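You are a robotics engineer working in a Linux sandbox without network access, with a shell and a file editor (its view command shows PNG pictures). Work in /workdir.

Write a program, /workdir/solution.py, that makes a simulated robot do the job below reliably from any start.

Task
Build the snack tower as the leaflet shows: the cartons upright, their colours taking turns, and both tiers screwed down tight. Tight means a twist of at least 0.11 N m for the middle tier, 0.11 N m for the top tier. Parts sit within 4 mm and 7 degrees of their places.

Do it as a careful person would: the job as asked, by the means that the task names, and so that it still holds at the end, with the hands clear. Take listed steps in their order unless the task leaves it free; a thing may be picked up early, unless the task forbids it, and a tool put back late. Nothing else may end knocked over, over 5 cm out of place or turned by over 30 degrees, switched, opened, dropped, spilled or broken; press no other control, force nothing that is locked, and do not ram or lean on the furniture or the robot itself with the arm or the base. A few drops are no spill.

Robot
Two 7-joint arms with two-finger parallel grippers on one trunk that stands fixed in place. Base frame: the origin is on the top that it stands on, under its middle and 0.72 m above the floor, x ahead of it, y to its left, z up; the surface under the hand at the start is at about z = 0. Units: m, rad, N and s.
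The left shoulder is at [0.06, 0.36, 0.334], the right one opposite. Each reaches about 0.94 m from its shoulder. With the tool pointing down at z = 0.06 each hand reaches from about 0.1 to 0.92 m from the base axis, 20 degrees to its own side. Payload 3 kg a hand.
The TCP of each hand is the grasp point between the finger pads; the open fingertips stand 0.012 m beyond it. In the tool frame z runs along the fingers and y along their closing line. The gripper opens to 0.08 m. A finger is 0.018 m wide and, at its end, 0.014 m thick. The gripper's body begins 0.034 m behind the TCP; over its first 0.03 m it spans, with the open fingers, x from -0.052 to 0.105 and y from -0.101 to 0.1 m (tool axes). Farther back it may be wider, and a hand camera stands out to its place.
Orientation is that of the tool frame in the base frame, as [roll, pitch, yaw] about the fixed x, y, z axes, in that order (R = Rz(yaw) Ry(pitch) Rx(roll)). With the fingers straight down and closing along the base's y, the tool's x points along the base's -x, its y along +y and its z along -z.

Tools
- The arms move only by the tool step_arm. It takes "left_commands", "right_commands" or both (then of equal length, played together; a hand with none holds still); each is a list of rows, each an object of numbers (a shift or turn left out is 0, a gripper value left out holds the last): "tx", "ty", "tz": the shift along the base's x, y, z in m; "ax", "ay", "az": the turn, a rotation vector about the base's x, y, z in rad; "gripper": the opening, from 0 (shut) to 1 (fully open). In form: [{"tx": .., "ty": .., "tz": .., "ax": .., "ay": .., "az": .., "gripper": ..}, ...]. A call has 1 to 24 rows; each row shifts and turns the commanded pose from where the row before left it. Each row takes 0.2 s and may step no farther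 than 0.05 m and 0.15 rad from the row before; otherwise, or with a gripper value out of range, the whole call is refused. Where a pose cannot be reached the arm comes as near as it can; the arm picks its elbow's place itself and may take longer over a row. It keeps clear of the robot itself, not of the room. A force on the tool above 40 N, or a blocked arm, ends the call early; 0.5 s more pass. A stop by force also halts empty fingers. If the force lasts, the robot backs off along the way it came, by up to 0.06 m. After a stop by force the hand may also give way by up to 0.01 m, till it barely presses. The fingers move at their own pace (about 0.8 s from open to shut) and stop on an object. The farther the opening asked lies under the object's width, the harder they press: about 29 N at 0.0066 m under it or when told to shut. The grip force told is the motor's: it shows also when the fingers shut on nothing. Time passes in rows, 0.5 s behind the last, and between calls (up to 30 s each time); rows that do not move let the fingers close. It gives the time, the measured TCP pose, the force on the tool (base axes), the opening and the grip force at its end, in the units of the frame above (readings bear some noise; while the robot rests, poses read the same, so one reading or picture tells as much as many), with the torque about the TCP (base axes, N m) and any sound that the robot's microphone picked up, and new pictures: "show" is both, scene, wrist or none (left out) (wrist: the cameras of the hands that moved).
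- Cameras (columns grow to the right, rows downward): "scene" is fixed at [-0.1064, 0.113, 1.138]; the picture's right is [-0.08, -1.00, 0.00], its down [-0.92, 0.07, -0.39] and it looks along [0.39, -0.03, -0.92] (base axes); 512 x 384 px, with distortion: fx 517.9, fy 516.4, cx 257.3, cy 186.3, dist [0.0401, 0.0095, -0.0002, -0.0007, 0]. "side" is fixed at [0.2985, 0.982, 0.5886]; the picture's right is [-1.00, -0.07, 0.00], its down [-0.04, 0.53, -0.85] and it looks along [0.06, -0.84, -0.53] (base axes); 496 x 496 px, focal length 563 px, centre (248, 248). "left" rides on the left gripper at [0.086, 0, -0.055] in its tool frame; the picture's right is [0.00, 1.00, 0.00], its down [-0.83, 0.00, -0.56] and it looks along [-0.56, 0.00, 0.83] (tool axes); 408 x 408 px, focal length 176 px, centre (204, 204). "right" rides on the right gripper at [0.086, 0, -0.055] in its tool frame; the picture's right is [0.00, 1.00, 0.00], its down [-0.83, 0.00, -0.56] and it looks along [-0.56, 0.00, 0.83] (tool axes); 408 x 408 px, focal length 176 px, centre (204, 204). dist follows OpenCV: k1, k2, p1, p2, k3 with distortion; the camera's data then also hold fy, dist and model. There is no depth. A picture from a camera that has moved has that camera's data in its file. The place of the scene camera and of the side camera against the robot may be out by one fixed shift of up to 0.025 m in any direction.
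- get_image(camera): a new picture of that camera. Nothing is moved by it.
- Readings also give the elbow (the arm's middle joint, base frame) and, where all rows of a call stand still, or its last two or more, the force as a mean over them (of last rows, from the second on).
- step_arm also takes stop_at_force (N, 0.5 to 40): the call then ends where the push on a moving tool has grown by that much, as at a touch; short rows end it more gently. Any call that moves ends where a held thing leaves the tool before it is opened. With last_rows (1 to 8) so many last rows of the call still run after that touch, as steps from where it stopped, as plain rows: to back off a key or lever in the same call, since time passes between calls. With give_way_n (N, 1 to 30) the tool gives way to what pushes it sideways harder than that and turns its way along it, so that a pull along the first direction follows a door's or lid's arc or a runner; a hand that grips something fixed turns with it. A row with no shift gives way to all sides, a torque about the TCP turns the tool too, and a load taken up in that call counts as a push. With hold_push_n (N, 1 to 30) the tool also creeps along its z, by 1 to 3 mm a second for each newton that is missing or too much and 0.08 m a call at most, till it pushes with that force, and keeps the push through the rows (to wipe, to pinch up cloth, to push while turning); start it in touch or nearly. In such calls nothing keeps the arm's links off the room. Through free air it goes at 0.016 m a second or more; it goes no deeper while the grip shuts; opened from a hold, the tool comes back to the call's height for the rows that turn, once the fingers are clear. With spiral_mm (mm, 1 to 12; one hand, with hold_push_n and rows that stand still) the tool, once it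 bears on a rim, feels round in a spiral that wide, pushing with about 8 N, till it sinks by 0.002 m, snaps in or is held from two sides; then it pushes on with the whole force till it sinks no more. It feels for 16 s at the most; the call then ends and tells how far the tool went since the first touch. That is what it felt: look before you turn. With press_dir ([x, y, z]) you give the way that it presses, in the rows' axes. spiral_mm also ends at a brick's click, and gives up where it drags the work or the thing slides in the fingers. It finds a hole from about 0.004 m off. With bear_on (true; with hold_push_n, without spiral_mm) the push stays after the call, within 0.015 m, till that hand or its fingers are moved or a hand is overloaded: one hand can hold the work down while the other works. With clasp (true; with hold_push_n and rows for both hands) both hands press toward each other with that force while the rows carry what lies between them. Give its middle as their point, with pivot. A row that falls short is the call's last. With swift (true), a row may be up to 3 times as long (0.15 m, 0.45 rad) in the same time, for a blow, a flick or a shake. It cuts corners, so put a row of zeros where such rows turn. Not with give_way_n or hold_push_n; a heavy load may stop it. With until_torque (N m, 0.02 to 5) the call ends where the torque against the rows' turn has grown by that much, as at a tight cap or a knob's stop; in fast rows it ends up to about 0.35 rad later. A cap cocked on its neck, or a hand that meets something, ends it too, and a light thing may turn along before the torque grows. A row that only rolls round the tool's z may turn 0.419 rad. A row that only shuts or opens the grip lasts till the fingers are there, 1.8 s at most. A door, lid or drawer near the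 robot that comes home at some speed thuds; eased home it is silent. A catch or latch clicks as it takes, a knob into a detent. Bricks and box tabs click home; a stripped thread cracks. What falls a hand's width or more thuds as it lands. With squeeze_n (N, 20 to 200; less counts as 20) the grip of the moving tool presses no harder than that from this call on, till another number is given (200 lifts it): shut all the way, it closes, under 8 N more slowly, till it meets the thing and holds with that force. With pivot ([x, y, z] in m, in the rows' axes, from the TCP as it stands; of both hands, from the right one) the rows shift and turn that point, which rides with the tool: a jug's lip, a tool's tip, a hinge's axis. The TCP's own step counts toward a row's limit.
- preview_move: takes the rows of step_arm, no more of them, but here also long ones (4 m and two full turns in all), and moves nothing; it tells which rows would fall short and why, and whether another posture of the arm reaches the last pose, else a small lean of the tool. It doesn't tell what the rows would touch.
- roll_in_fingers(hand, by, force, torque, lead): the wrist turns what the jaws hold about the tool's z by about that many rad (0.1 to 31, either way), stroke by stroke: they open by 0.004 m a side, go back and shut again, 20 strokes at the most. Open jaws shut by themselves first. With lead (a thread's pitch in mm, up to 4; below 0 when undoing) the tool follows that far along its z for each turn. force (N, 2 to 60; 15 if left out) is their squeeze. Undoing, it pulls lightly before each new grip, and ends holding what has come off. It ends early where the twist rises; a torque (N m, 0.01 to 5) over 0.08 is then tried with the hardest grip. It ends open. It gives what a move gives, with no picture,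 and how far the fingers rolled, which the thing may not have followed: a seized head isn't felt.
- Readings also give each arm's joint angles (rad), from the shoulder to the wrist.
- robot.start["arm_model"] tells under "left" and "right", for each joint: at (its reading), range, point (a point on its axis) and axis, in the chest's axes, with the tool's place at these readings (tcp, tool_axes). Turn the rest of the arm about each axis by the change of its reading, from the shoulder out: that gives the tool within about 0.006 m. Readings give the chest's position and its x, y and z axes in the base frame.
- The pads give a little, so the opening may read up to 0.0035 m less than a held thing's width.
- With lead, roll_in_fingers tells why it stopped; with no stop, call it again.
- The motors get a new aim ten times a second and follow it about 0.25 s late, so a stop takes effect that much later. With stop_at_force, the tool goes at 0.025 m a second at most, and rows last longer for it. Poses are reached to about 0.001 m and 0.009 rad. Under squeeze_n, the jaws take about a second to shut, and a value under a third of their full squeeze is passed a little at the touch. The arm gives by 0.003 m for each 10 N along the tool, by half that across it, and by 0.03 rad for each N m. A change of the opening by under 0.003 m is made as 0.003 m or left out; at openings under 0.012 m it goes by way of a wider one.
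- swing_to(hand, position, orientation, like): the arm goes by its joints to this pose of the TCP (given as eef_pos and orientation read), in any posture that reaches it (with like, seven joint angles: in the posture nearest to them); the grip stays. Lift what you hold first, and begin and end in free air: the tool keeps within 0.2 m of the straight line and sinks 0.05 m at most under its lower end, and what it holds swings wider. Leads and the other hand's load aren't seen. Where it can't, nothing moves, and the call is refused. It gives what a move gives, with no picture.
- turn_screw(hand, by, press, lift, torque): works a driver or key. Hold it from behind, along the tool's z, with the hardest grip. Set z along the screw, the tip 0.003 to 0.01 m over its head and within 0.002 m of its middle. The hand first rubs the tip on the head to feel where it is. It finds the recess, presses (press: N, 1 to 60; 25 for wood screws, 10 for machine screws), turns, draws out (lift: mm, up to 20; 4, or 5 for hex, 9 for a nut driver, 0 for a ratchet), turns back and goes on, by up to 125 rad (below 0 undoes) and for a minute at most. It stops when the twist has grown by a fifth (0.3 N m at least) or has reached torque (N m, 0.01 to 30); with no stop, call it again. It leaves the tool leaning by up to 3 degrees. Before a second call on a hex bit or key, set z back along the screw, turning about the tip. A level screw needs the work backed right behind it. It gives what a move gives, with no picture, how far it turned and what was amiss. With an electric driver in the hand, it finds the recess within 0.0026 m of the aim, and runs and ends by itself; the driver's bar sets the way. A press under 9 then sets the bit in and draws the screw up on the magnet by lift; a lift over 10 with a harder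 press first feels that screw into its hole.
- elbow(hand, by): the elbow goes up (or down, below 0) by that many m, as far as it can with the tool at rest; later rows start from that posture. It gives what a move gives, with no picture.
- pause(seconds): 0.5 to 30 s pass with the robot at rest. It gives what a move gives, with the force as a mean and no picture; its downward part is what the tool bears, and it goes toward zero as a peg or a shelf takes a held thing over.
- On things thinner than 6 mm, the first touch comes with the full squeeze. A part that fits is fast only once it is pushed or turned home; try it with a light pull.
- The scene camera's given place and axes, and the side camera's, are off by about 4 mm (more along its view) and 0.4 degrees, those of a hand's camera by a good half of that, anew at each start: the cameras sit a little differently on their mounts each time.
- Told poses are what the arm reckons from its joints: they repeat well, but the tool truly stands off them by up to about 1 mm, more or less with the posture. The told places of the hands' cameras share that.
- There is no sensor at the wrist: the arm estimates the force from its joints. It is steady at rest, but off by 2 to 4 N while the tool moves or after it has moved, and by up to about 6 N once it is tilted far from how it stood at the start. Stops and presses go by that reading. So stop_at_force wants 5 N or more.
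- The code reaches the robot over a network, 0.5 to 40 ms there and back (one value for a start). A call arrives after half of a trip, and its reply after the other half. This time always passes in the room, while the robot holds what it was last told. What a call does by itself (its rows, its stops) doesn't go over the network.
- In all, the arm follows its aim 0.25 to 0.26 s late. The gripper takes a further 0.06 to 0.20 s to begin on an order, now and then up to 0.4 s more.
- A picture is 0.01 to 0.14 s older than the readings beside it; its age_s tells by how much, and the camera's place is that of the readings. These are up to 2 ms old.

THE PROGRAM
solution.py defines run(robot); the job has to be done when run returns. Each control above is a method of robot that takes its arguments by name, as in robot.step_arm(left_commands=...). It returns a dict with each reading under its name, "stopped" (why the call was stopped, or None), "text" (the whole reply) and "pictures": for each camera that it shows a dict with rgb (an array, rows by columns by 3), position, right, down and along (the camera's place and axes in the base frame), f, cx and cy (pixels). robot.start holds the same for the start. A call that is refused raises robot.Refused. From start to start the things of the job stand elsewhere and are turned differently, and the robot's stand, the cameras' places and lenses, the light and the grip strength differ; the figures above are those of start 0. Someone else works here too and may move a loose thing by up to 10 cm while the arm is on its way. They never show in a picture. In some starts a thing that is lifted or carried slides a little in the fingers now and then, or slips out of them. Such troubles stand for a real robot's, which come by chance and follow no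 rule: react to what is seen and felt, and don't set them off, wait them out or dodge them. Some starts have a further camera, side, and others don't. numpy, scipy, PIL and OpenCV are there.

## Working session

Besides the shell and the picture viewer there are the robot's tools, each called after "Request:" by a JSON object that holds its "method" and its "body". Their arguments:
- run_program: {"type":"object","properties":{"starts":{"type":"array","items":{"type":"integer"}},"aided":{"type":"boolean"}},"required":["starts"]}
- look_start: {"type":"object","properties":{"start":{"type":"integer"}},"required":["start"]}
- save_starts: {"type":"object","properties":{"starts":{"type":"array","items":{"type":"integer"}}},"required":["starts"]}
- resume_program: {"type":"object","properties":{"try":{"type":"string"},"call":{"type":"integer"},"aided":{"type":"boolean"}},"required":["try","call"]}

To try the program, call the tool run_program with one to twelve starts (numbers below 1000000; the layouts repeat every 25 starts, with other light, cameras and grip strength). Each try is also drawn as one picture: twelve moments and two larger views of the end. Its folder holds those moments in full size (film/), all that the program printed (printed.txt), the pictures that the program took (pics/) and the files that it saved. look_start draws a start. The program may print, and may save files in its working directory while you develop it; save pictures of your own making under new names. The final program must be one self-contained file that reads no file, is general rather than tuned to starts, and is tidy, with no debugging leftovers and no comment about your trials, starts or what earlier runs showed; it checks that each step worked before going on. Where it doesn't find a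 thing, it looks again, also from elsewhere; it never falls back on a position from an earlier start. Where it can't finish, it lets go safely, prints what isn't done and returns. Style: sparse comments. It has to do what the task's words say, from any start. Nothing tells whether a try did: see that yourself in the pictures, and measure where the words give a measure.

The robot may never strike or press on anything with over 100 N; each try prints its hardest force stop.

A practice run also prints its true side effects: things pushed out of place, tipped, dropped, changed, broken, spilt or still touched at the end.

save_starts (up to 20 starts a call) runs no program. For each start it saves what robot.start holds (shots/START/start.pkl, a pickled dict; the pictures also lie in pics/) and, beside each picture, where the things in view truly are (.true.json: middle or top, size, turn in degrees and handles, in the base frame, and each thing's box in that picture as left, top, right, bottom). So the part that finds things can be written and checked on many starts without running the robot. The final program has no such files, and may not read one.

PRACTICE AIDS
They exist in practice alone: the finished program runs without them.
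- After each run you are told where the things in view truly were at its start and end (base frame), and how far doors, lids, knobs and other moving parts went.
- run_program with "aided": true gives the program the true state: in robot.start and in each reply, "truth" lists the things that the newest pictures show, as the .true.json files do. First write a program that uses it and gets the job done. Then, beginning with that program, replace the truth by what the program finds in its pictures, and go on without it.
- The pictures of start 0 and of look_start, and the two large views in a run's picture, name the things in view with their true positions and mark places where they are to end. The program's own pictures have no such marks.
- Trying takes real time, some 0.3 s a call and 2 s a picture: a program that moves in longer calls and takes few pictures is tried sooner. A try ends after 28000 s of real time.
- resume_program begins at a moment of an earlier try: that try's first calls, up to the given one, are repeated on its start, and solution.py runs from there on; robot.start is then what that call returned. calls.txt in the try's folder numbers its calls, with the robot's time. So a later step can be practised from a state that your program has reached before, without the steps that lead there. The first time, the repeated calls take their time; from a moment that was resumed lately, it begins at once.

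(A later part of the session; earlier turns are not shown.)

```bash
cd /workdir && wc -l src/*.py solution.py && grep -nE "MOVE|SETBACK" runs/039_start315/out.txt | cut -c1-260 | head -120
```

```text
   238 src/s1_geom.py
   143 src/s2_models.py
   177 src/s3_vision.py
   406 src/s4_find.py
   118 src/s5_arm.py
   399 src/s6_plan.py
   540 src/s7_scene.py
   106 src/s8_robot.py
   545 src/s9_job.py
  2672 solution.py
  5344 total
10:MOVE seat red[0.416 0.315 0.052] lean 0 -> [0.306 0.032 0.064] lean 0 left cost 0.1 w22 tilt 10/10 [0.8s] real 61
35:MOVE seat teal[0.314 0.273 0.052] lean 0 -> [0.327 0.153 0.064] lean 0 right cost 0.2 w48 tilt 10/10 [0.8s] real 127
61:MOVE seat teal[0.303 0.369 0.052] lean 0 -> [0.259 0.072 0.064] lean 0 left cost 0.4 w22 tilt 30/30 [0.5s] real 186
87:MOVE seat teal[0.25  0.508 0.053] lean 0 -> [0.363 0.054 0.064] lean 0 left cost 0.5 w22 tilt 30/30 [0.5s] real 247
111:MOVE aside pink[0.445 0.478 0.036] lean 1 -> [0.58  0.565 0.028] lean 0 left cost 0.3 w17 tilt 1/0 [3.2s] real 308
134:MOVE push red[0.48  0.332 0.012] lean 89 -> [0.49  0.212 0.012] lean 89 left cost 12.8 w0 tilt 0/0 [3.7s] real 370
153:MOVE aside yellow[0.447 0.55  0.032] lean 18 -> [0.4   0.345 0.036] lean 0 left cost 0.7 w17 tilt 8/10 [4.7s] real 425
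166:SETBACK stopped (left hand): the held thing left the tool; the commanded pose is now the measured one
174:MOVE aside red[0.422 0.591 0.012] lean 90 -> [0.48  0.585 0.044] lean 0 left cost 2.1 w48 tilt 30/60 [0.3s] real 483
197:MOVE seat red[0.476 0.587 0.044] lean 0 -> [0.374 0.114 0.064] lean 0 left cost 0.1 w22 tilt 0/0 [0.0s] real 544
222:MOVE push red[0.488 0.213 0.011] lean 90 -> [0.49  0.183 0.011] lean 90 left cost 11.1 w0 tilt 0/0 [1.4s] real 598
241:MOVE push red[0.49  0.187 0.011] lean 90 -> [0.492 0.157 0.011] lean 90 right cost 12.5 w0 tilt 0/0 [1.4s] real 641
262:MOVE push red[0.491 0.158 0.011] lean 90 -> [0.494 0.128 0.011] lean 90 left cost 12.1 w0 tilt 0/0 [1.5s] real 685
284:MOVE push red[0.493 0.13  0.011] lean 90 -> [0.495 0.1   0.011] lean 90 right cost 13.7 w0 tilt 0/0 [1.6s] real 730
305:MOVE push red[0.494 0.103 0.01 ] lean 90 -> [0.496 0.073 0.01 ] lean 90 left cost 13.8 w0 tilt 20/20 [1.4s] real 772
326:MOVE aside top[ 0.524 -0.108  0.008] lean 8 -> [0.48  0.585 0.   ] lean 0 left cost 1.9 w40 tilt 8/0 [1.5s] real 813
351:MOVE push red[0.495 0.074 0.011] lean 90 -> [0.494 0.104 0.011] lean 90 left cost 15.6 w0 tilt 0/0 [1.6s] real 868
372:MOVE push red[0.494 0.101 0.011] lean 90 -> [0.488 0.13  0.011] lean 90 right cost 16.4 w0 tilt 28/28 [1.8s] real 919
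394:MOVE push red[0.492 0.126 0.011] lean 90 -> [0.497 0.096 0.011] lean 90 left cost 17.7 w0 tilt 20/20 [1.1s] real 969
417:MOVE push red[0.494 0.107 0.011] lean 90 -> [0.488 0.136 0.011] lean 90 left cost 19.3 w0 tilt 28/28 [1.2s] real 1032
438:MOVE push red[0.491 0.129 0.011] lean 90 -> [0.494 0.159 0.011] lean 90 left cost 17.1 w0 tilt 20/20 [1.6s] real 1106
457:MOVE push red[0.492 0.155 0.011] lean 90 -> [0.494 0.075 0.011] lean 90 right cost 20.9 w0 tilt 20/20 [1.2s] real 1165
479:MOVE push red[0.495 0.077 0.011] lean 90 -> [0.494 0.107 0.011] lean 90 right cost 22.5 w0 tilt 0/0 [1.2s] real 1225
499:MOVE push red[0.494 0.096 0.011] lean 90 -> [0.495 0.066 0.011] lean 90 left cost 20.6 w0 tilt 20/20 [1.1s] real 1288
521:MOVE push red[0.495 0.067 0.012] lean 90 -> [0.494 0.097 0.012] lean 90 right cost 24.8 w0 tilt 44/44 [1.6s] real 1336
542:MOVE push red[0.495 0.084 0.011] lean 90 -> [0.496 0.054 0.011] lean 90 right cost 21.4 w0 tilt 20/20 [1.7s] real 1399
562:MOVE roll red[0.496 0.063 0.011] lean 90 -> [0.474 0.024 0.011] lean 90 right cost 0.3 w0 tilt 10/10 [1.4s] real 1448
582:MOVE aside red[0.473 0.025 0.011] lean 90 -> [ 0.58  -0.135  0.044] lean 0 right cost 1.7 w48 tilt 20/70 [0.8s] real 1498
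605:MOVE seat red[ 0.58  -0.136  0.044] lean 0 -> [0.27  0.132 0.064] lean 0 right cost 0.1 w22 tilt 0/0 [0.1s] real 1564
630:MOVE seat hoop[ 0.386 -0.324  0.009] lean 0 -> [0.316 0.093 0.106] lean 0 right cost 0.3 w2 tilt 0/0 [0.1s] real 1625
652:SETBACK the hoop is not in the hand
661:MOVE seat middle[ 0.234 -0.124  0.008] lean 0 -> [0.317 0.093 0.116] lean 0 left cost 0.1 w30 tilt 0/0 [0.0s] real 1711
677:SETBACK stopped (left hand): the held thing left the tool; the commanded pose is now the measured one
685:MOVE seat middle[ 0.251 -0.085  0.009] lean 0 -> [0.317 0.093 0.116] lean 0 left cost 0.1 w30 tilt 0/0 [0.0s] real 1767
733:MOVE seat pink[0.58  0.566 0.028] lean 0 -> [0.355 0.064 0.145] lean 0 left cost 0.2 w38 tilt 0/0 [0.4s] real 1920
759:MOVE seat yellow[0.415 0.364 0.036] lean 1 -> [0.288 0.054 0.145] lean 0 left cost 0.4 w38 tilt 1/0 [0.3s] real 1975
783:MOVE seat pink[0.365 0.461 0.036] lean 0 -> [0.277 0.12  0.145] lean 0 left cost 0.6 w38 tilt 10/10 [0.2s] real 2030
807:MOVE seat yellow[0.234 0.39  0.036] lean 0 -> [0.345 0.131 0.145] lean 0 left cost 1.2 w17 tilt 40/40 [0.1s] real 2082
831:MOVE seat top[0.479 0.586 0.   ] lean 0 -> [0.316 0.093 0.182] lean 0 left cost 0.1 w40 tilt 0/0 [0.0s] real 2133
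881:MOVE seat lollipop[ 0.429 -0.203  0.019] lean 82 -> [0.311 0.105 0.266] lean 0 right cost 1.4 w21 tilt 10/72 [0.8s] real 2325
931:MOVE roll lollipop[ 0.234 -0.295  0.018] lean 82 -> [ 0.205 -0.288  0.018] lean 82 left cost 6.6 w0 tilt 30/30 [2.1s] real 2434
956:MOVE seat lollipop[ 0.22  -0.291  0.019] lean 83 -> [0.33  0.091 0.266] lean 0 right cost 5.5 w21 tilt 0/83 [0.4s] real 2499
1016:MOVE rake lollipop[0.33  0.091 0.258] lean 0 -> [ 0.197 -0.348  0.057] lean 33 left cost 3.2 w21 tilt 0/33 [6.0s] real 2634
1081:MOVE roll lollipop[ 0.209 -0.333  0.011] lean 83 -> [ 0.182 -0.343  0.019] lean 83 left cost 10.3 w0 tilt 30/30 [1.7s] real 2809
1102:MOVE rake lollipop[0.31  0.104 0.258] lean 0 -> [ 0.214 -0.367  0.065] lean 15 left cost 2.9 w21 tilt 0/15 [4.3s] real 2857
1156:SETBACK it hangs otherwise than thought
1188:SETBACK the stick did not go in
1224:SETBACK the stick did not go in
1264:MOVE roll lollipop[ 0.208 -0.325  0.011] lean 83 -> [ 0.18  -0.334  0.019] lean 83 left cost 11.6 w0 tilt 30/30 [1.4s] real 3228
1286:MOVE rake lollipop[0.327 0.086 0.258] lean 0 -> [ 0.197 -0.363  0.068] lean 0 left cost 3.2 w21 tilt 20/20 [8.2s] real 3289
1344:SETBACK the stick did not go in
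1353:SETBACK stopped (right hand): the arm was blocked (forearm on something outside); the commanded pose is now the measured one
1401:MOVE rake lollipop[0.331 0.086 0.258] lean 0 -> [ 0.227 -0.372  0.057] lean 33 right cost 3.3 w21 tilt 10/42 [8.3s] real 3549
1457:SETBACK it hangs otherwise than thought
1498:MOVE roll lollipop[ 0.208 -0.325  0.011] lean 82 -> [ 0.181 -0.334  0.019] lean 82 left cost 14.0 w0 tilt 30/30 [1.9s] real 3728
1521:MOVE rake lollipop[0.306 0.083 0.258] lean 0 -> [ 0.197 -0.363  0.068] lean 0 left cost 3.2 w21 tilt 20/20 [6.1s] real 3784
1577:SETBACK it hangs otherwise than thought
1624:MOVE aside lollipop[ 0.238 -0.319  0.02 ] lean 79 -> [ 0.403 -0.205  0.022] lean 82 left cost 8.9 w4 tilt 30/33 [1.2s] real 4024
1637:SETBACK the grasp missed
1648:MOVE roll lollipop[ 0.207 -0.319  0.011] lean 81 -> [ 0.18  -0.327  0.019] lean 81 left cost 15.7 w0 tilt 30/30 [1.8s] real 4082
1669:MOVE rake lollipop[0.307 0.082 0.258] lean 0 -> [ 0.225 -0.367  0.057] lean 33 right cost 3.4 w21 tilt 10/43 [7.1s] real 4138
1721:SETBACK it hangs otherwise than thought
1750:SETBACK the stick did not go in
1789:MOVE roll lollipop[ 0.231 -0.318  0.019] lean 75 -> [ 0.201 -0.312  0.019] lean 75 left cost 12.3 w0 tilt 15/15 [1.5s] real 4420
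1818:MOVE rake lollipop[0.309 0.107 0.258] lean 0 -> [ 0.191 -0.364  0.057] lean 33 right cost 4.1 w21 tilt 20/50 [9.5s] real 4495
```

```bash
cd /workdir && cat src/s7_scene.py
```

```text
# ---------------------------------------------------------------- the scene and what to do next

COUNTS = {'base': 1, 'hoop': 1, 'middle': 1, 'top': 1, 'holder': 1, 'parts board': 1, 'carton board': 1,
          'leaflet': 1, 'teal': 3, 'red': 3, 'pink': 2, 'yellow': 2, 'lollipop': 3, 'side table': 1}
# The parts of a step, what carries them, their seats on it, and how far above a seat they enter and are let go.
Step = namedtuple('Step', 'kinds carrier seats entry release')
STEPS = (Step(('red', 'teal'), 'base', raised(BASE_POCKETS, BIG[2] / 2), POCKET_DEPTH, 0.0),
         Step(('hoop',), 'base', around(6) @ at(z=0.032) @ rz(np.pi), 0.076, 0.0745),
         Step(('middle',), 'base', at(z=[BASE_SEAT]), SCREW, 0.0045),
         Step(('pink', 'yellow'), 'middle', raised(MIDDLE_POCKETS, SMALL[2] / 2), POCKET_DEPTH, 0.0),
         Step(('top',), 'middle', at(z=[MIDDLE_SEAT]), SCREW, 0.0045),
         Step(('lollipop',), 'top', raised(HOLES, STICK - HOLE_DEPTH), HOLE_DEPTH, 0.007))
STEP_OF = {kind: step for step in STEPS for kind in step.kinds}
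FLOORS = {'base': 0.0, 'middle': BASE_SEAT, 'top': BASE_SEAT + MIDDLE_SEAT}


def merged(things):
    """One shape of several things, in the frame of the first."""
    shape, edges, count = Shape(things[0].shape.solids), [], 0
    for thing in things:
        T, e = inv(things[0].T) @ thing.T, thing.shape.edges.copy()
        e['p'], e['owner'] = apply(T, e['p']), e['owner'] + count
        for name in ('tangent', 'a', 'b'):
            e[name] = e[name] @ axes(T).T
        edges.append(e)
        count += len(thing.shape.solids)
    shape.solids, shape.edges = moved(solids_of(things), inv(things[0].T)), np.concatenate(edges)
    shape.radius = norm(shape.edges['p']).max() + HEAD
    return shape


class Scene:
    def __init__(self):
        self.things, self.mishaps, self.dead_ends, self.far_edge = [], [], [], None

    def of(self, *kinds):
        return [thing for thing in self.things if thing.kind in kinds]

    def tower(self):
        return self.of('base') + [thing for thing in self.things if thing.seated]

    def shut_in(self):
        """The parts that a tier keeps in their places."""
        floors = [STEP_OF[tier.kind].carrier for tier in self.of(*TIERS) if tier.seated]
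        return [thing for thing in self.of('hoop', *CARTONS) if thing.seated and STEP_OF[thing.kind].carrier in floors]

    def loose(self, kinds=STEP_OF):
        return [thing for thing in self.of(*kinds) if not thing.seated and not thing.doubted]

    def in_doubt(self):
        return [thing for thing in self.things if thing.doubted]

    def missing(self):
        counts = {kind: count - sum(not thing.doubted for thing in self.of(kind)) for kind, count in COUNTS.items()}
        return {kind: count for kind, count in counts.items() if count}

    def undone(self, kind):
        return COUNTS[kind] - sum(thing.seated and thing.tight for thing in self.of(kind))

    def step(self):
        return next((step for step in STEPS if any(map(self.undone, step.kinds))), None)

    def due(self):
        kinds = self.step().kinds if self.step() else ()
        return [thing for thing in self.of(*kinds) if not (thing.seated and thing.tight)]

    def start_afresh(self):
        self.mishaps, self.dead_ends = [], []
        for thing in self.things:
            thing.times_set_aside = 0
        for thing in self.due():
            thing.lose()

    def solids(self, *without):
        return solids_of([thing for thing in self.things if thing not in without and not thing.doubted])

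    def left_edge(self):
        if self.of('side table'):
            return self.of('side table')[0].T[1, 3]
        ys = [thing.T[1, 3] for thing in self.things]
        return (max(ys) + min(ys) + TABLE_WIDTH) / 2

    def obstacles(self, *without):
        """What a hand has to keep clear of; lollipops in their holes give way a little."""
        things = [grown(thing.solids, -0.003 * (thing.seated and thing.kind == 'lollipop'))
                  for thing in self.things if thing not in without]
        return join(room_solids(self.far_edge, self.left_edge()), *things)

    def outlying(self, T):
        """How far a pose is beyond the part of the table that the hands reach well."""
        x, y = T[0, 3], self.left_edge() - T[1, 3]
        return max(0.16 - x, 0, x - self.far_edge + 0.12) + max(0.08 - y, 0, y - TABLE_WIDTH + 0.12)

    def ground(self, points):
        height = np.zeros(points.shape[:-1])
        for board in self.of('parts board', 'carton board'):
            local = np.abs((points - pos(board.T)) @ axes(board.T))
            height = np.maximum(height, BOARD * (local < board.shape.solids['half'][0])[..., :2].all(-1))
        return height

    # Keeping up with the pictures

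    def candidates(self, kind, wanted, views):
        others, height = self.solids(), 0.07 * (1 + sum(thing.kind in FLOORS for thing in self.tower()))
        if kind in CARTONS or kind == 'lollipop':
            return find_painted(kind, wanted, views, others, max(height, 0.14), self.free_seats(kind))
        if kind == 'hoop':
            return [find_hoop(views, others, self.free_seats(kind))]
        return [(find_round if kind in FLOORS else find_straight)(kind, views, others)]

    def find_missing(self, views, held=None):
        if len(self.tower()) > 1 and any(thing.doubted and thing.kind in FLOORS for thing in self.tower()):
            self.find_tower(views, outline_matches('base', views, join(), 0, [0], count=1)[0] @ around(60))
        for kind, wanted in self.missing().items():
            for thing in self.candidates(kind, wanted, views):
                if thing.quality > (0.45 if thing.shape.radius < 0.15 else 0.25):
                    self.add(thing)
        for thing in [thing for kind in STEP_OF for thing in self.loose([kind]) if thing is not held]:
            self.read_print(thing)
            self.try_seat(thing)

    def add(self, thing):
        """Takes in a thing that was found, in place of the nearest one of its kind that was in doubt."""
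        stale = [old for old in self.of(thing.kind) if old.doubted]
        if old := min(stale, key=lambda old: norm(pos(old.T - thing.T)), default=None):
            self.things.remove(old)
            thing.times_set_aside = old.times_set_aside
            if norm(pos(old.T - thing.T)) < 0.005:
                thing.false_alarms, thing.turned, thing.tight = old.false_alarms + 1, old.turned, old.tight
            for board in self.of('parts board') * (thing.kind == 'holder'):
                T = level(thing.T) @ inv(level(old.T)) @ board.T
                board.T = fit_pose(board.shape, T, thing.views, self.solids(board), (6, 4, 2.5), weight=LEVEL)[0]
        self.things.append(thing)

    def read_print(self, thing):
        if thing.kind in CARTONS:
            evidence = print_evidence(thing, thing.views, self.solids(thing)) + thing.right_way_up
            thing.T, thing.right_way_up = thing.T @ ry(np.pi * (evidence < 0)), min(abs(evidence), 0.15)

    def find_tower(self, views, guesses):
        tower = self.tower()
        shape, others = merged(tower), self.solids(*tower)
        views = best_views(views, pos(guesses[0]), 3)
        T = max((fit_pose(shape, T, views, others, (4, 2), weight=LEVEL) for T in guesses), key=lambda fit: fit[1])[0]
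        T, quality = fit_pose(shape, T, views, others, weight=LEVEL)
        if quality > 0.45:
            self.set_pose(tower[0], T)
            for thing in tower:
                thing.doubted, thing.views = False, list(views)

    def settle_tier(self, tier, view):
        """Finds how a tier and the tower under it are turned after the screwing."""
        seat = STEP_OF[tier.kind].seats[0]
        tier.seated, tier.views, tier.T = False, [view], self.carrier(tier.kind).T @ seat
        self.find_tower([view], self.of('base')[0].T @ rz(np.arange(-40, 11, 5) * DEG))
        for _ in range(2):
            tier.T = with_best_heading(tier)
            self.refine(tier, view)
        tier.seated, tier.T = True, placed(level(tier.T), pos(self.carrier(tier.kind).T @ seat))
        tier.tight = tier.tight and not tier.doubted

    def check(self, view, *without):
        """Doubts the things that a new view should show but doesn't."""
        for thing in self.things:
            lost = thing.doubted and not thing.views
            out_of_range = thing.shape.radius > 0.15 or norm(pos(thing.T - view.T)) > 0.38
            if lost or out_of_range or thing in (*without, *self.shut_in()):
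                continue
            others = solids_of([other for other in self.things if other is not thing])
            if edge_count(view, thing, others) > 0.2 * len(thing.shape.edges):
                quality = quality_at(thing.shape, thing.T, view, others)
                in_shade = (thing.seated and not thing.doubted
                            and outline_share(thing.shape, thing.T, view, others) > 0.18)
                thing.false_alarms += thing.doubted and quality >= 0.55
                thing.doubted = quality < (0.55 if thing.doubted else 0.3 / 2 ** thing.false_alarms) and not in_shade
                thing.views = thing.views[-5:] + [view] * (quality > 0.45)

    def shows_tower(self, view):
        tower = self.tower()
        return quality_at(merged(tower), tower[0].T, view, self.solids(*tower)) > 0.27

    def resting_poses(self, thing, views):
        """A thing's pose put down on what is close under it; at a board's edge that is either of two levels."""
        main, ray = thing.solids[:1 + (thing.kind in FLOORS)], unit(pos(thing.T - views[-1].T))
        floors = np.unique(self.ground(pos(thing.T) + 0.008 * around(4)[:, :3, 0]))
        gaps = (main['T'][:, 2, 3] - extent(main, UP[None, None])[:, 0]).min() - floors
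        gap = min([*gaps] + [off[2] for off in pos(thing.T - self.free_seats(thing.kind)) if norm(off) < 0.008],
                  key=abs)
        if len(gaps) > 1 and len(views) > 2 and abs(gap) < 0.005 and ray[2] < -0.5:
            return at(*np.outer(ray / ray[2], -gaps)) @ thing.T
        return [raised(thing.T, -gap)] if abs(gap) < 0.0035 else []

    def stick_down(self, T):
        """A lying lollipop's pose with its stick on the ground, if it is nearly so."""
        along = np.linspace(0.025, STICK, 9)
        stick = apply(T, np.outer(-along, UP))
        angle = ((stick[:, 2] - self.ground(stick) - 0.0018) / along).min()
        return nudged(T, np.r_[0, 0, 0, angle * unit(cross(T[:3, 2], UP))]) if abs(angle) < 0.14 and lean(T) > 1 else T

    def refine(self, thing, view=None):
        """Fits a thing to its views, to the latest alone if it has shifted since the others."""
        def fit(views, windows):
            if thing in self.tower():
                prior = raised(thing.T, FLOORS[thing.kind] - thing.T[2, 3])
                return fit_pose(thing.shape, thing.T, views, others, windows, prior, LEVEL)
            poses, spin = self.resting_poses(thing, views), 0.05
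            if thing.kind == 'lollipop':
                poses, spin = map(self.stick_down, poses), (0.012, 0.012, 0.05)
            fits = [fit_pose(thing.shape, T, views, others, windows, T, spread_of((0.02, 0.02, 0.0005), spin))
                    for T in poses]
            fits = fits or [fit_pose(thing.shape, thing.T, views, others, windows, thing.T, spread_of(0.005, 0.1))]
            return max(fits, key=lambda found: found[1])

        others = self.solids(thing)
        if view:
            shown, facing = edge_count(view, thing, others), edge_count(view, thing, join())
            if shown < max(20, 0.07 * len(thing.shape.edges)):
                return
            T, quality = fit([view], (7, 4, 2.5, 1.5))
            if shown < 0.7 * facing and 0.15 < quality < 0.55:
                return
            least = 0.53 if thing.kind == 'lollipop' and lean(T) > 1 and not thing.false_alarms else 0.4
            thing.doubted = quality < least and not (thing.seated and self.shows_tower(view))
            if quality < least:
                return
            thing.views = [old for old in thing.views if old is not view][-3:] + [view]
            if differ(T, thing.T, 0.0025, 0.08):
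                common = fit(thing.views, (4, 2.5, 1.5))[0]
                if fit_pose(thing.shape, common, [view], others, (1.5,),
                            weight=spread_of(0.0003, 0.005))[1] > quality - 0.07:
                    T = common
                else:
                    thing.views = [view]
            self.set_pose(thing, T)
        T, thing.quality = fit(thing.views, (2.5, 1.5, 1.5))
        self.set_pose(thing, T)
        if thing.kind == 'hoop':
            thing.T = with_best_heading(thing)

    def set_pose(self, thing, T):
        if thing in self.tower():
            shift = raised(level(T), FLOORS[thing.kind] - T[2, 3]) @ inv(thing.T)
            for part in self.tower():
                part.T = shift @ part.T
        else:
            thing.T = level(T) if thing.kind not in CARTONS and lean(T) < 2 * DEG else T

    # Seats

    def carrier(self, kind):
        return self.of(STEP_OF[kind].carrier)[0]

    def free_seats(self, kind):
        """The seats that a kind of part may take next: colours take turns, and the bow goes before a red carton."""
        step = STEP_OF.get(kind)
        if not step or not any(thing.kind == step.carrier for thing in self.tower()):
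            return np.zeros((0, 4, 4))
        seats = self.carrier(kind).T @ step.seats
        free = np.ones(len(seats), bool)
        for thing in self.tower():
            apart = np.arange(len(seats)) - norm(pos(seats @ at(y=-0.06 * (kind == 'hoop')) - thing.T)).argmin()
            if thing.kind in step.kinds:
                free &= (apart != 0) & ((kind not in CARTONS) | (apart % 2 == (thing.kind != kind)))
            if (kind, thing.kind) == ('hoop', 'red'):
                free &= apart % 2 == 0
        return seats[free]

    def try_seat(self, thing):
        for seat in self.free_seats(thing.kind):
            error = inv(seat) @ thing.T
            turned = thing.kind in CARTONS and abs(error[1, 0]) > 0.11
            high = error[2, 3] - 0.005 * (thing.kind in TIERS)
            shift, slant = (0.007, 15 * DEG) if thing.kind == 'lollipop' else (0.0045, 6 * DEG)
            if norm(pos(error)[:2]) < shift and -0.008 < high < 0.004 and lean(error) < slant and not turned:
                sway = at(*pos(error)[:2] * (thing.kind == 'lollipop'))
                thing.seated, thing.T = True, seat @ sway @ rz(heading(error) * (thing.kind not in CARTONS))

    # Choosing a move

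    def station(self, thing, grasps, poses, plays, costs=0.0, without=()):
        if thing.kind == 'hoop' and plays is PUT_PLAY:
            grasps = np.array([squared_up(grasp) for grasp in grasps])
        return Station(thing.kind, grasps, poses, self.obstacles(thing, *without), plays, costs, self.mishaps)

    def source(self, thing, T=None, without=()):
< truncated lines 289-319 >
...GRASPS[tier.kind]['T'][:, 2, 2] < -0.997]
        station = self.station(tier, grasps, alike(tier.kind, tier.T), PICK_PLAY)
        move = best_move(tier, station, station)
        return move and move._replace(purpose='tighten')

    def free_spots(self, thing, count=7):
        span = 0.05 if thing.kind == 'lollipop' else thing.shape.radius
        spots = np.stack(mesh(np.arange(0.22, 0.6, 0.02),
                              self.left_edge() - np.arange(0.12, TABLE_WIDTH - 0.15, 0.02), [0]), 1)
        heights = self.ground(spots[:, None] + (span + 0.004) * around(12)[:, :3, 0])
        spots = (spots + heights[:, :1] * UP)[np.ptp(heights, axis=1) == 0]
        others = self.obstacles(thing, *self.of('parts board', 'carton board', 'side table'))[1:]
        room = clearance(moved(drum(span, 0, 0.12), at(*spots.T)), others, 0.09)
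        radius = np.min([norm((spots - pos(T))[:, :2]) for T in SHOULDER.values()], 0)
        costs = 15 * (0.09 - room) + norm(spots - pos(thing.T)) + 10 * np.maximum(0.33 - radius, 0)
        costs, chosen = costs + 50 * (room < 0.005), []
        for k in np.argsort(costs):
            if len(chosen) < count and (norm(spots[chosen] - spots[k]) > 0.09).all():
                chosen.append(k)
        return spots[chosen], np.where(costs < 50, costs, np.inf)[chosen]

    def rests(self, thing, grasps, upright=False):
        """A station of poses at free spots; lying ones cost more where the hand can't lean over their top end."""
        stances = [np.eye(4)]
        if thing.kind in CARTONS:
            stances += [] if upright else list(rx(np.pi / 2) @ around(4))
            stances = [raised(T, np.abs(T[2, :3]) @ CARTONS[thing.kind] / 2) for T in stances]
        if thing.kind == 'lollipop':
            rolls = rz(np.arctan2(thing.T[2, 1], -thing.T[2, 0])) @ around(36 if len(grasps) < 3 else 1)
            stances = [at(0.02, 0, HEAD + drop) @ ry(82.2 * DEG) @ roll for drop in (0, 0.003) for roll in rolls]
        spots, costs = self.free_spots(thing)
        poses = (at(*spots.T)[:, None, None] @ around(12)[:, None] @ np.array(stances)).reshape(-1, 4, 4)
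        leaning = at(*pos(poses).T) @ rz(pointing(poses)) @ at(0.03, 0, 0.03) @ ry(0.8) @ DOWN
        hemmed_in = clearance(moved(join(SHUT_HAND[6:], ball((0, 0, -0.24), 0.1)), leaning),
                              self.obstacles(thing)) < 0.003
        reach = np.min([np.abs(norm(pos(leaning @ inv(FLANGE) - T)) - 0.5) for T in SHOULDER.values()], 0)
        costs = np.repeat(costs, 12 * len(stances))
        costs = costs + (lean(poses) > 1) * (3 + 4 * hemmed_in + 15 * np.maximum(reach - 0.1, 0))
        return self.station(thing, grasps, poses, PUT_PLAY, costs[:, None])

    def aside(self, thing, source):
        """A move to a free spot, if possible to one from which the thing can go on toward its seat."""
        target, moves = self.rests(thing, source.grasps), []
        while len(moves) < 6 and (move := best_move(thing, source, target)):
            onward = self.source(thing, move.end.T)
            if STEP_OF[thing.kind] is not self.step() or self.to_seat(thing, onward, 4.5):
                return move
            moves.append((move, onward))
            target.ban(move.end.T)
        for move, onward in moves:
            if best_move(thing, onward, self.rests(thing, onward.grasps, upright=True)):
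                return move
        return moves[0][0] if moves else None

    def turn(self, carton):
        """Fingers set askew round a carton, which turn it to suit the hand as they shut."""
        found, grasps = [], GRASPS[carton.kind]
        for T, angle in itertools.product(alike(carton.kind, carton.T), np.array([12, -12, 24, -24, 34, -34]) * DEG):
            tools = T @ grasps['T']
            about = at(*pos(tools).T) @ rz(angle) @ at(*-pos(tools).T)
            askew = grasps.copy()
            askew['T'] = inv(carton.T) @ about @ tools
            askew['spare'], askew['cost'] = 0.039 * abs(angle), grasps['cost'] + abs(angle)
            fingers = hand_at(askew['T'], askew['width'] + askew['spare'] + 2 * PUSH_PLAY[0])
            room = clearance(moved(carton.shape.solids, raised(inv(about) @ T, 0.002)), self.obstacles(carton))
            found.append(askew[(np.abs(tools[:, 2, 1]) < 0.2) & (room > -0.003)
                               & (clearance(fingers, carton.shape.solids) > 0.002)])
        station = self.station(carton, np.concatenate(found), carton.T[None], PUSH_PLAY)
        move = best_move(carton, station, station, 9) if len(station.grasps) else None
        return move and move._replace(purpose='turn')

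    def way_to_room(self, thing):
        """Places round a thing, and from each how far it would have to slide to where a hand fits over it."""
        reach, solids = np.arange(-50, 51) * 0.005, join(self.obstacles(thing), *FOOT.values())
        shifts = at(*mesh(reach, reach))
        free = clearance(moved(thing.solids[:1], raised(shifts, 0.002)), solids, 0.001) > -0.003
        places, source = pos(shifts @ thing.T), self.source(thing)
        tools = (source.poses[:, None] @ source.grasps['T']).reshape(-1, 4, 4)
        grasps = np.tile(source.grasps, len(source.poses))
        off_shoulders = np.all([norm(places - pos(T)) > 0.39 for T in SHOULDER.values()], 0)
        tried = free & (np.arange(len(free)) % 8 == 0) & off_shoulders
        left = np.full(len(free), 0.4)
        for k in np.argsort(grasps['cost'] + 100 * grasps['spare'] + 10 * tools[:, 2, 2] - 100 * tools[:, 2, 3])[:8]:
            hands = hand_at(shifts[tried] @ tools[k], np.full(tried.sum(), grasps['width'][k] + 0.008))
            left[np.flatnonzero(tried)[clearance(hands, solids, 0.003) > 0.002]] = 0
        steps = -0.005 * np.hypot(*np.mgrid[-1:2, -1:2])
        for _ in range(80):
            left = np.where(free, ndimage.grey_erosion(left.reshape(len(reach), -1), structure=steps).ravel(), 0.4)
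        return places[free], left[free]

    def push(self, thing):
        """A straight push with shut fingers to where the thing is easier to grasp, or on the way there."""
        best, lengths = Move(thing, None, None, 25), np.arange(1, 21) * 0.01
        places, left = self.way_to_room(thing)
        fans = (rz(pointing(thing.T)) @ around(24))[:, None] @ rz(np.array([0, 3, -3, 6, -6]) * DEG)
        for fan in fans[5:20] if thing.kind == 'lollipop' else fans:
            poses = fan[:, None] @ at(lengths) @ inv(fan)[:, None] @ thing.T
            room = np.array([clearance(moved(thing.shape.solids[:1], raised(T, 0.002)), self.obstacles(thing))
                             for T in poses])
            runs = np.cumprod(room > -np.minimum(0.05 * lengths, 0.003) - 0.001, 1).sum(1)
            way, poses = fan[runs.argmax()], poses[runs.argmax()]
            stops = [k for k in (2, 4, 7, 11, 15, 19) if k < runs.max()]
            pushers = pusher_poses(thing, way, self.ground(pos(thing.T))) if stops else []
            source = len(pushers) and self.station(thing, pushers, thing.T[None], PUSH_PLAY)
            if not source or not best_move(thing, source, source):
                continue
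            for k in stops:
                move = best_move(thing, source, self.station(thing, pushers, poses[k:k + 1], PUSH_PLAY),
                                 best.cost - 15 * lengths[k])
                space = move and source.spaces[HANDS.index(move.end.hand)]
                if move and space.line(move.start.q, move.end.tool, SHUT_HAND) is not None:
                    cost = move.cost + 15 * lengths[k] + 60 * max(self.outlying(poses[k]) - self.outlying(thing.T), 0)
                    cost += sum(1.5 * np.exp(-(norm(pos(poses[k] - T)) / 0.04) ** 2) for T in self.dead_ends)
                    further = left[norm(places - pos(poses[k])).argmin()]
                    cost += min(self.grasp_cost(thing, poses[k], most=min(7, best.cost - cost)), 8 + 30 * further)
                    best = min(best, move._replace(cost=cost, purpose='push'), key=lambda move: move.cost)
        return best if best.start else None

    def roll(self, lollipop):
        """A stroke over the head that rolls it round the stick's end, toward where it is easier to grasp."""
        T, best = lollipop.T, Move(lollipop, None, None, 30)
        end = at(*pos(T @ at(z=-STICK)))
        for sense in (1, -1):
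            way = rz(pointing(T) + sense * 96 * DEG)
            poses, to_go = end @ rz(sense * 0.11 * np.arange(1, 15)) @ inv(end) @ T, np.inf
            room = clearance(moved(lollipop.shape.solids[:1], raised(poses, 0.003)), self.obstacles(lollipop))
            for k, rolled in enumerate(poses[np.minimum.accumulate(room) > -0.001][1::2]):
                lying = raised(rolled, self.ground(pos(rolled)) + HEAD - rolled[2, 3])
                to_go = min(to_go, 1.5 * k + self.grasp_cost(lollipop, lying, most=min(7, to_go - 1.5 * k)))
            for slant in np.array([0, 15, -15, 30, -30, 40, 52]) * DEG:
                rollers, extra = roller_poses(T, way @ ry(slant)), to_go + 4 * abs(slant)
                strokes = at(*pos(way @ ry(slant / 2) @ at([0, 0.03])).T)
                ends = [self.station(lollipop, rollers, stroke @ T[None], PUSH_PLAY) for stroke in strokes]
                if move := best_move(lollipop, *ends, best.cost - extra):
                    best = move._replace(cost=move.cost + extra, purpose='roll')
        return best if best.start else None

    def drag(self, carton):
        """A stroke that presses on a lying carton and draws it toward the freest side."""
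        solids, top = join(self.obstacles(carton), *FOOT.values()), extent(carton.solids, UP[None, None])[0, 0]
        probes = moved(ball((0.05, 0, 0.15), 0), at(*pos(carton.T)) @ around(12))
        way = around(12)[np.argmax(clearance(probes, solids[1:], 0.3) - [self.outlying(T) for T in probes['T'][:, 0]])]
        rim = nearest_in(carton.solids, pos(carton.T)[None] + 0.04 * way[:3, 0])[0] - pos(carton.T)
        pressers = presser_poses(carton, pos(carton.T) + rim - 0.006 * unit(rim) + top * UP)
        ends = [self.station(carton, pressers, at(*length * way[:3, 0]) @ carton.T[None], PUSH_PLAY)
                for length in (0, 0.045)]
        move = best_move(carton, *ends, 9) if top < 0.013 else None
        return move and move._replace(purpose='roll')

    def way_out(self, lollipop):
        """A frame on the ground under a lollipop's stick, its x across the stick and toward the freer side."""
        T, spot = lollipop.T, pos(lollipop.T @ at(z=-0.032))
        ways = at(*spot[:2], self.ground(spot)) @ rz(pointing(T) + np.array([100, -100]) * DEG)
        return ways[clearance(moved(ball((0.05, 0, 0.05), 0), ways),
                              join(self.obstacles(lollipop), *FOOT.values()), 0.1).argmax()]

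    def rake(self, lollipop):
        """A move that sets another lollipop's stick behind this one's, where the fingers can't get."""
        over, beside = mesh(np.arange(0, 46, 15) * DEG, np.arange(-30, 31, 15) * DEG)
        poses = alike('lollipop',
                      self.way_out(lollipop) @ at(-0.008 - 0.01 * over, 0, 0.002) @ ry(over) @ rx(beside) @ at(z=STICK))
        moves = []
        for other in [other for other in self.of('lollipop') if other is not lollipop]:
            source = self.source(other)
            blocked_poses = clearance(moved(other.shape.solids, raised(poses, 0.002)), self.solids(other)) < 0.001
            costs = np.where(blocked_poses[:, None] | unsure(source.grasps),
                             np.inf, lean(poses)[:, None] + 2 * other.seated)
            moves.append(best_move(other, source, self.station(other, source.grasps, poses, PUT_PLAY, costs)))
        move = min(filter(None, moves), key=lambda move: move.cost, default=None)
        return move and move._replace(purpose='rake', stroke=0.055 * self.way_out(lollipop)[:3, 0])

    def burden(self, thing):
        """How much of the other loose things lies or leans on this one."""
        others = [other for other in self.loose() if other is not thing]
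        covered = clearance(moved(thing.shape.solids, raised(thing.T, np.array([0.01, 0.03]))),
                            solids_of(others)).min() < -0.003
        slanted = [other for other in others if other.kind in CARTONS and np.abs(other.T[2, :3]).max() < 0.99]
        return 9 * covered + 2 * (clearance(thing.solids[None], solids_of(slanted))[0] < 0.003)

    def next_move(self):
        due = sorted(self.due(), key=self.burden)
        if due[0].seated:
            return self.regrip(due[0])
        sources = {thing: self.source(thing) for thing in due}
        moves = [self.to_seat(thing, sources[thing]) for thing in due]
        best = min(filter(None, moves), default=None,
                   key=lambda move: move.cost + self.burden(move.thing) - 1.5 * (lean(move.thing.T) > 0.5))
        if best and best.cost + self.burden(best.thing) < 6.5:
            return best
        for thing in due:
            if self.burden(thing) < 9 and np.isfinite(self.grasp_cost(thing)) and thing.times_set_aside < 2:
                if move := self.aside(thing, sources[thing]):
                    return move
        if best and (best.cost < 11 or np.isfinite(self.grasp_cost(best.thing))):
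            return best
        return next(filter(None, map(self.make_room, due)), best)

    def make_room(self, thing):
        """A move that frees a thing: of a neighbour if one is in the way, else of the thing where it lies."""
        def clear_away(others):
            return next(filter(None, (self.aside(other, self.source(other)) for other in others)), None)

        hemmed_in = self.burden(thing) >= 9 or not np.isfinite(self.grasp_cost(thing))
        around_it = thing.solids if hemmed_in else solids_of(self.tower())
        gaps = {other: clearance(around_it[None], other.solids, 0.1)[0] for other in self.loose() if other is not thing}
        near = [other for other in sorted(gaps, key=gaps.get) if gaps[other] < 0.1 and other.times_set_aside < 3]
        move = None
        if np.isfinite(self.grasp_cost(thing, without=near)):
            move = clear_away(sorted(near, key=lambda other: np.isinf(self.grasp_cost(thing, without=[other]))))
        if hemmed_in and thing.kind == 'lollipop' and thing.T[2, 3] < 0.04:
            move = move or self.roll(thing)
            move = move or np.isfinite(self.grasp_cost(thing, most=10)) and clear_away([thing]) or self.rake(thing)
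        if hemmed_in:
            move = move or clear_away(other for other in near if gaps[other] < 0.02)
            move = move or thing.kind in CARTONS and self.turn(thing)
        if hemmed_in and not move:
            push = self.push(thing)
            if not push or push.cost > 10:
                move = clear_away(near)
            if thing.kind in CARTONS and (not push or self.outlying(push.end.T) > self.outlying(thing.T)):
                move = move or self.drag(thing)
            move = move or push
        return move or clear_away([thing])
```

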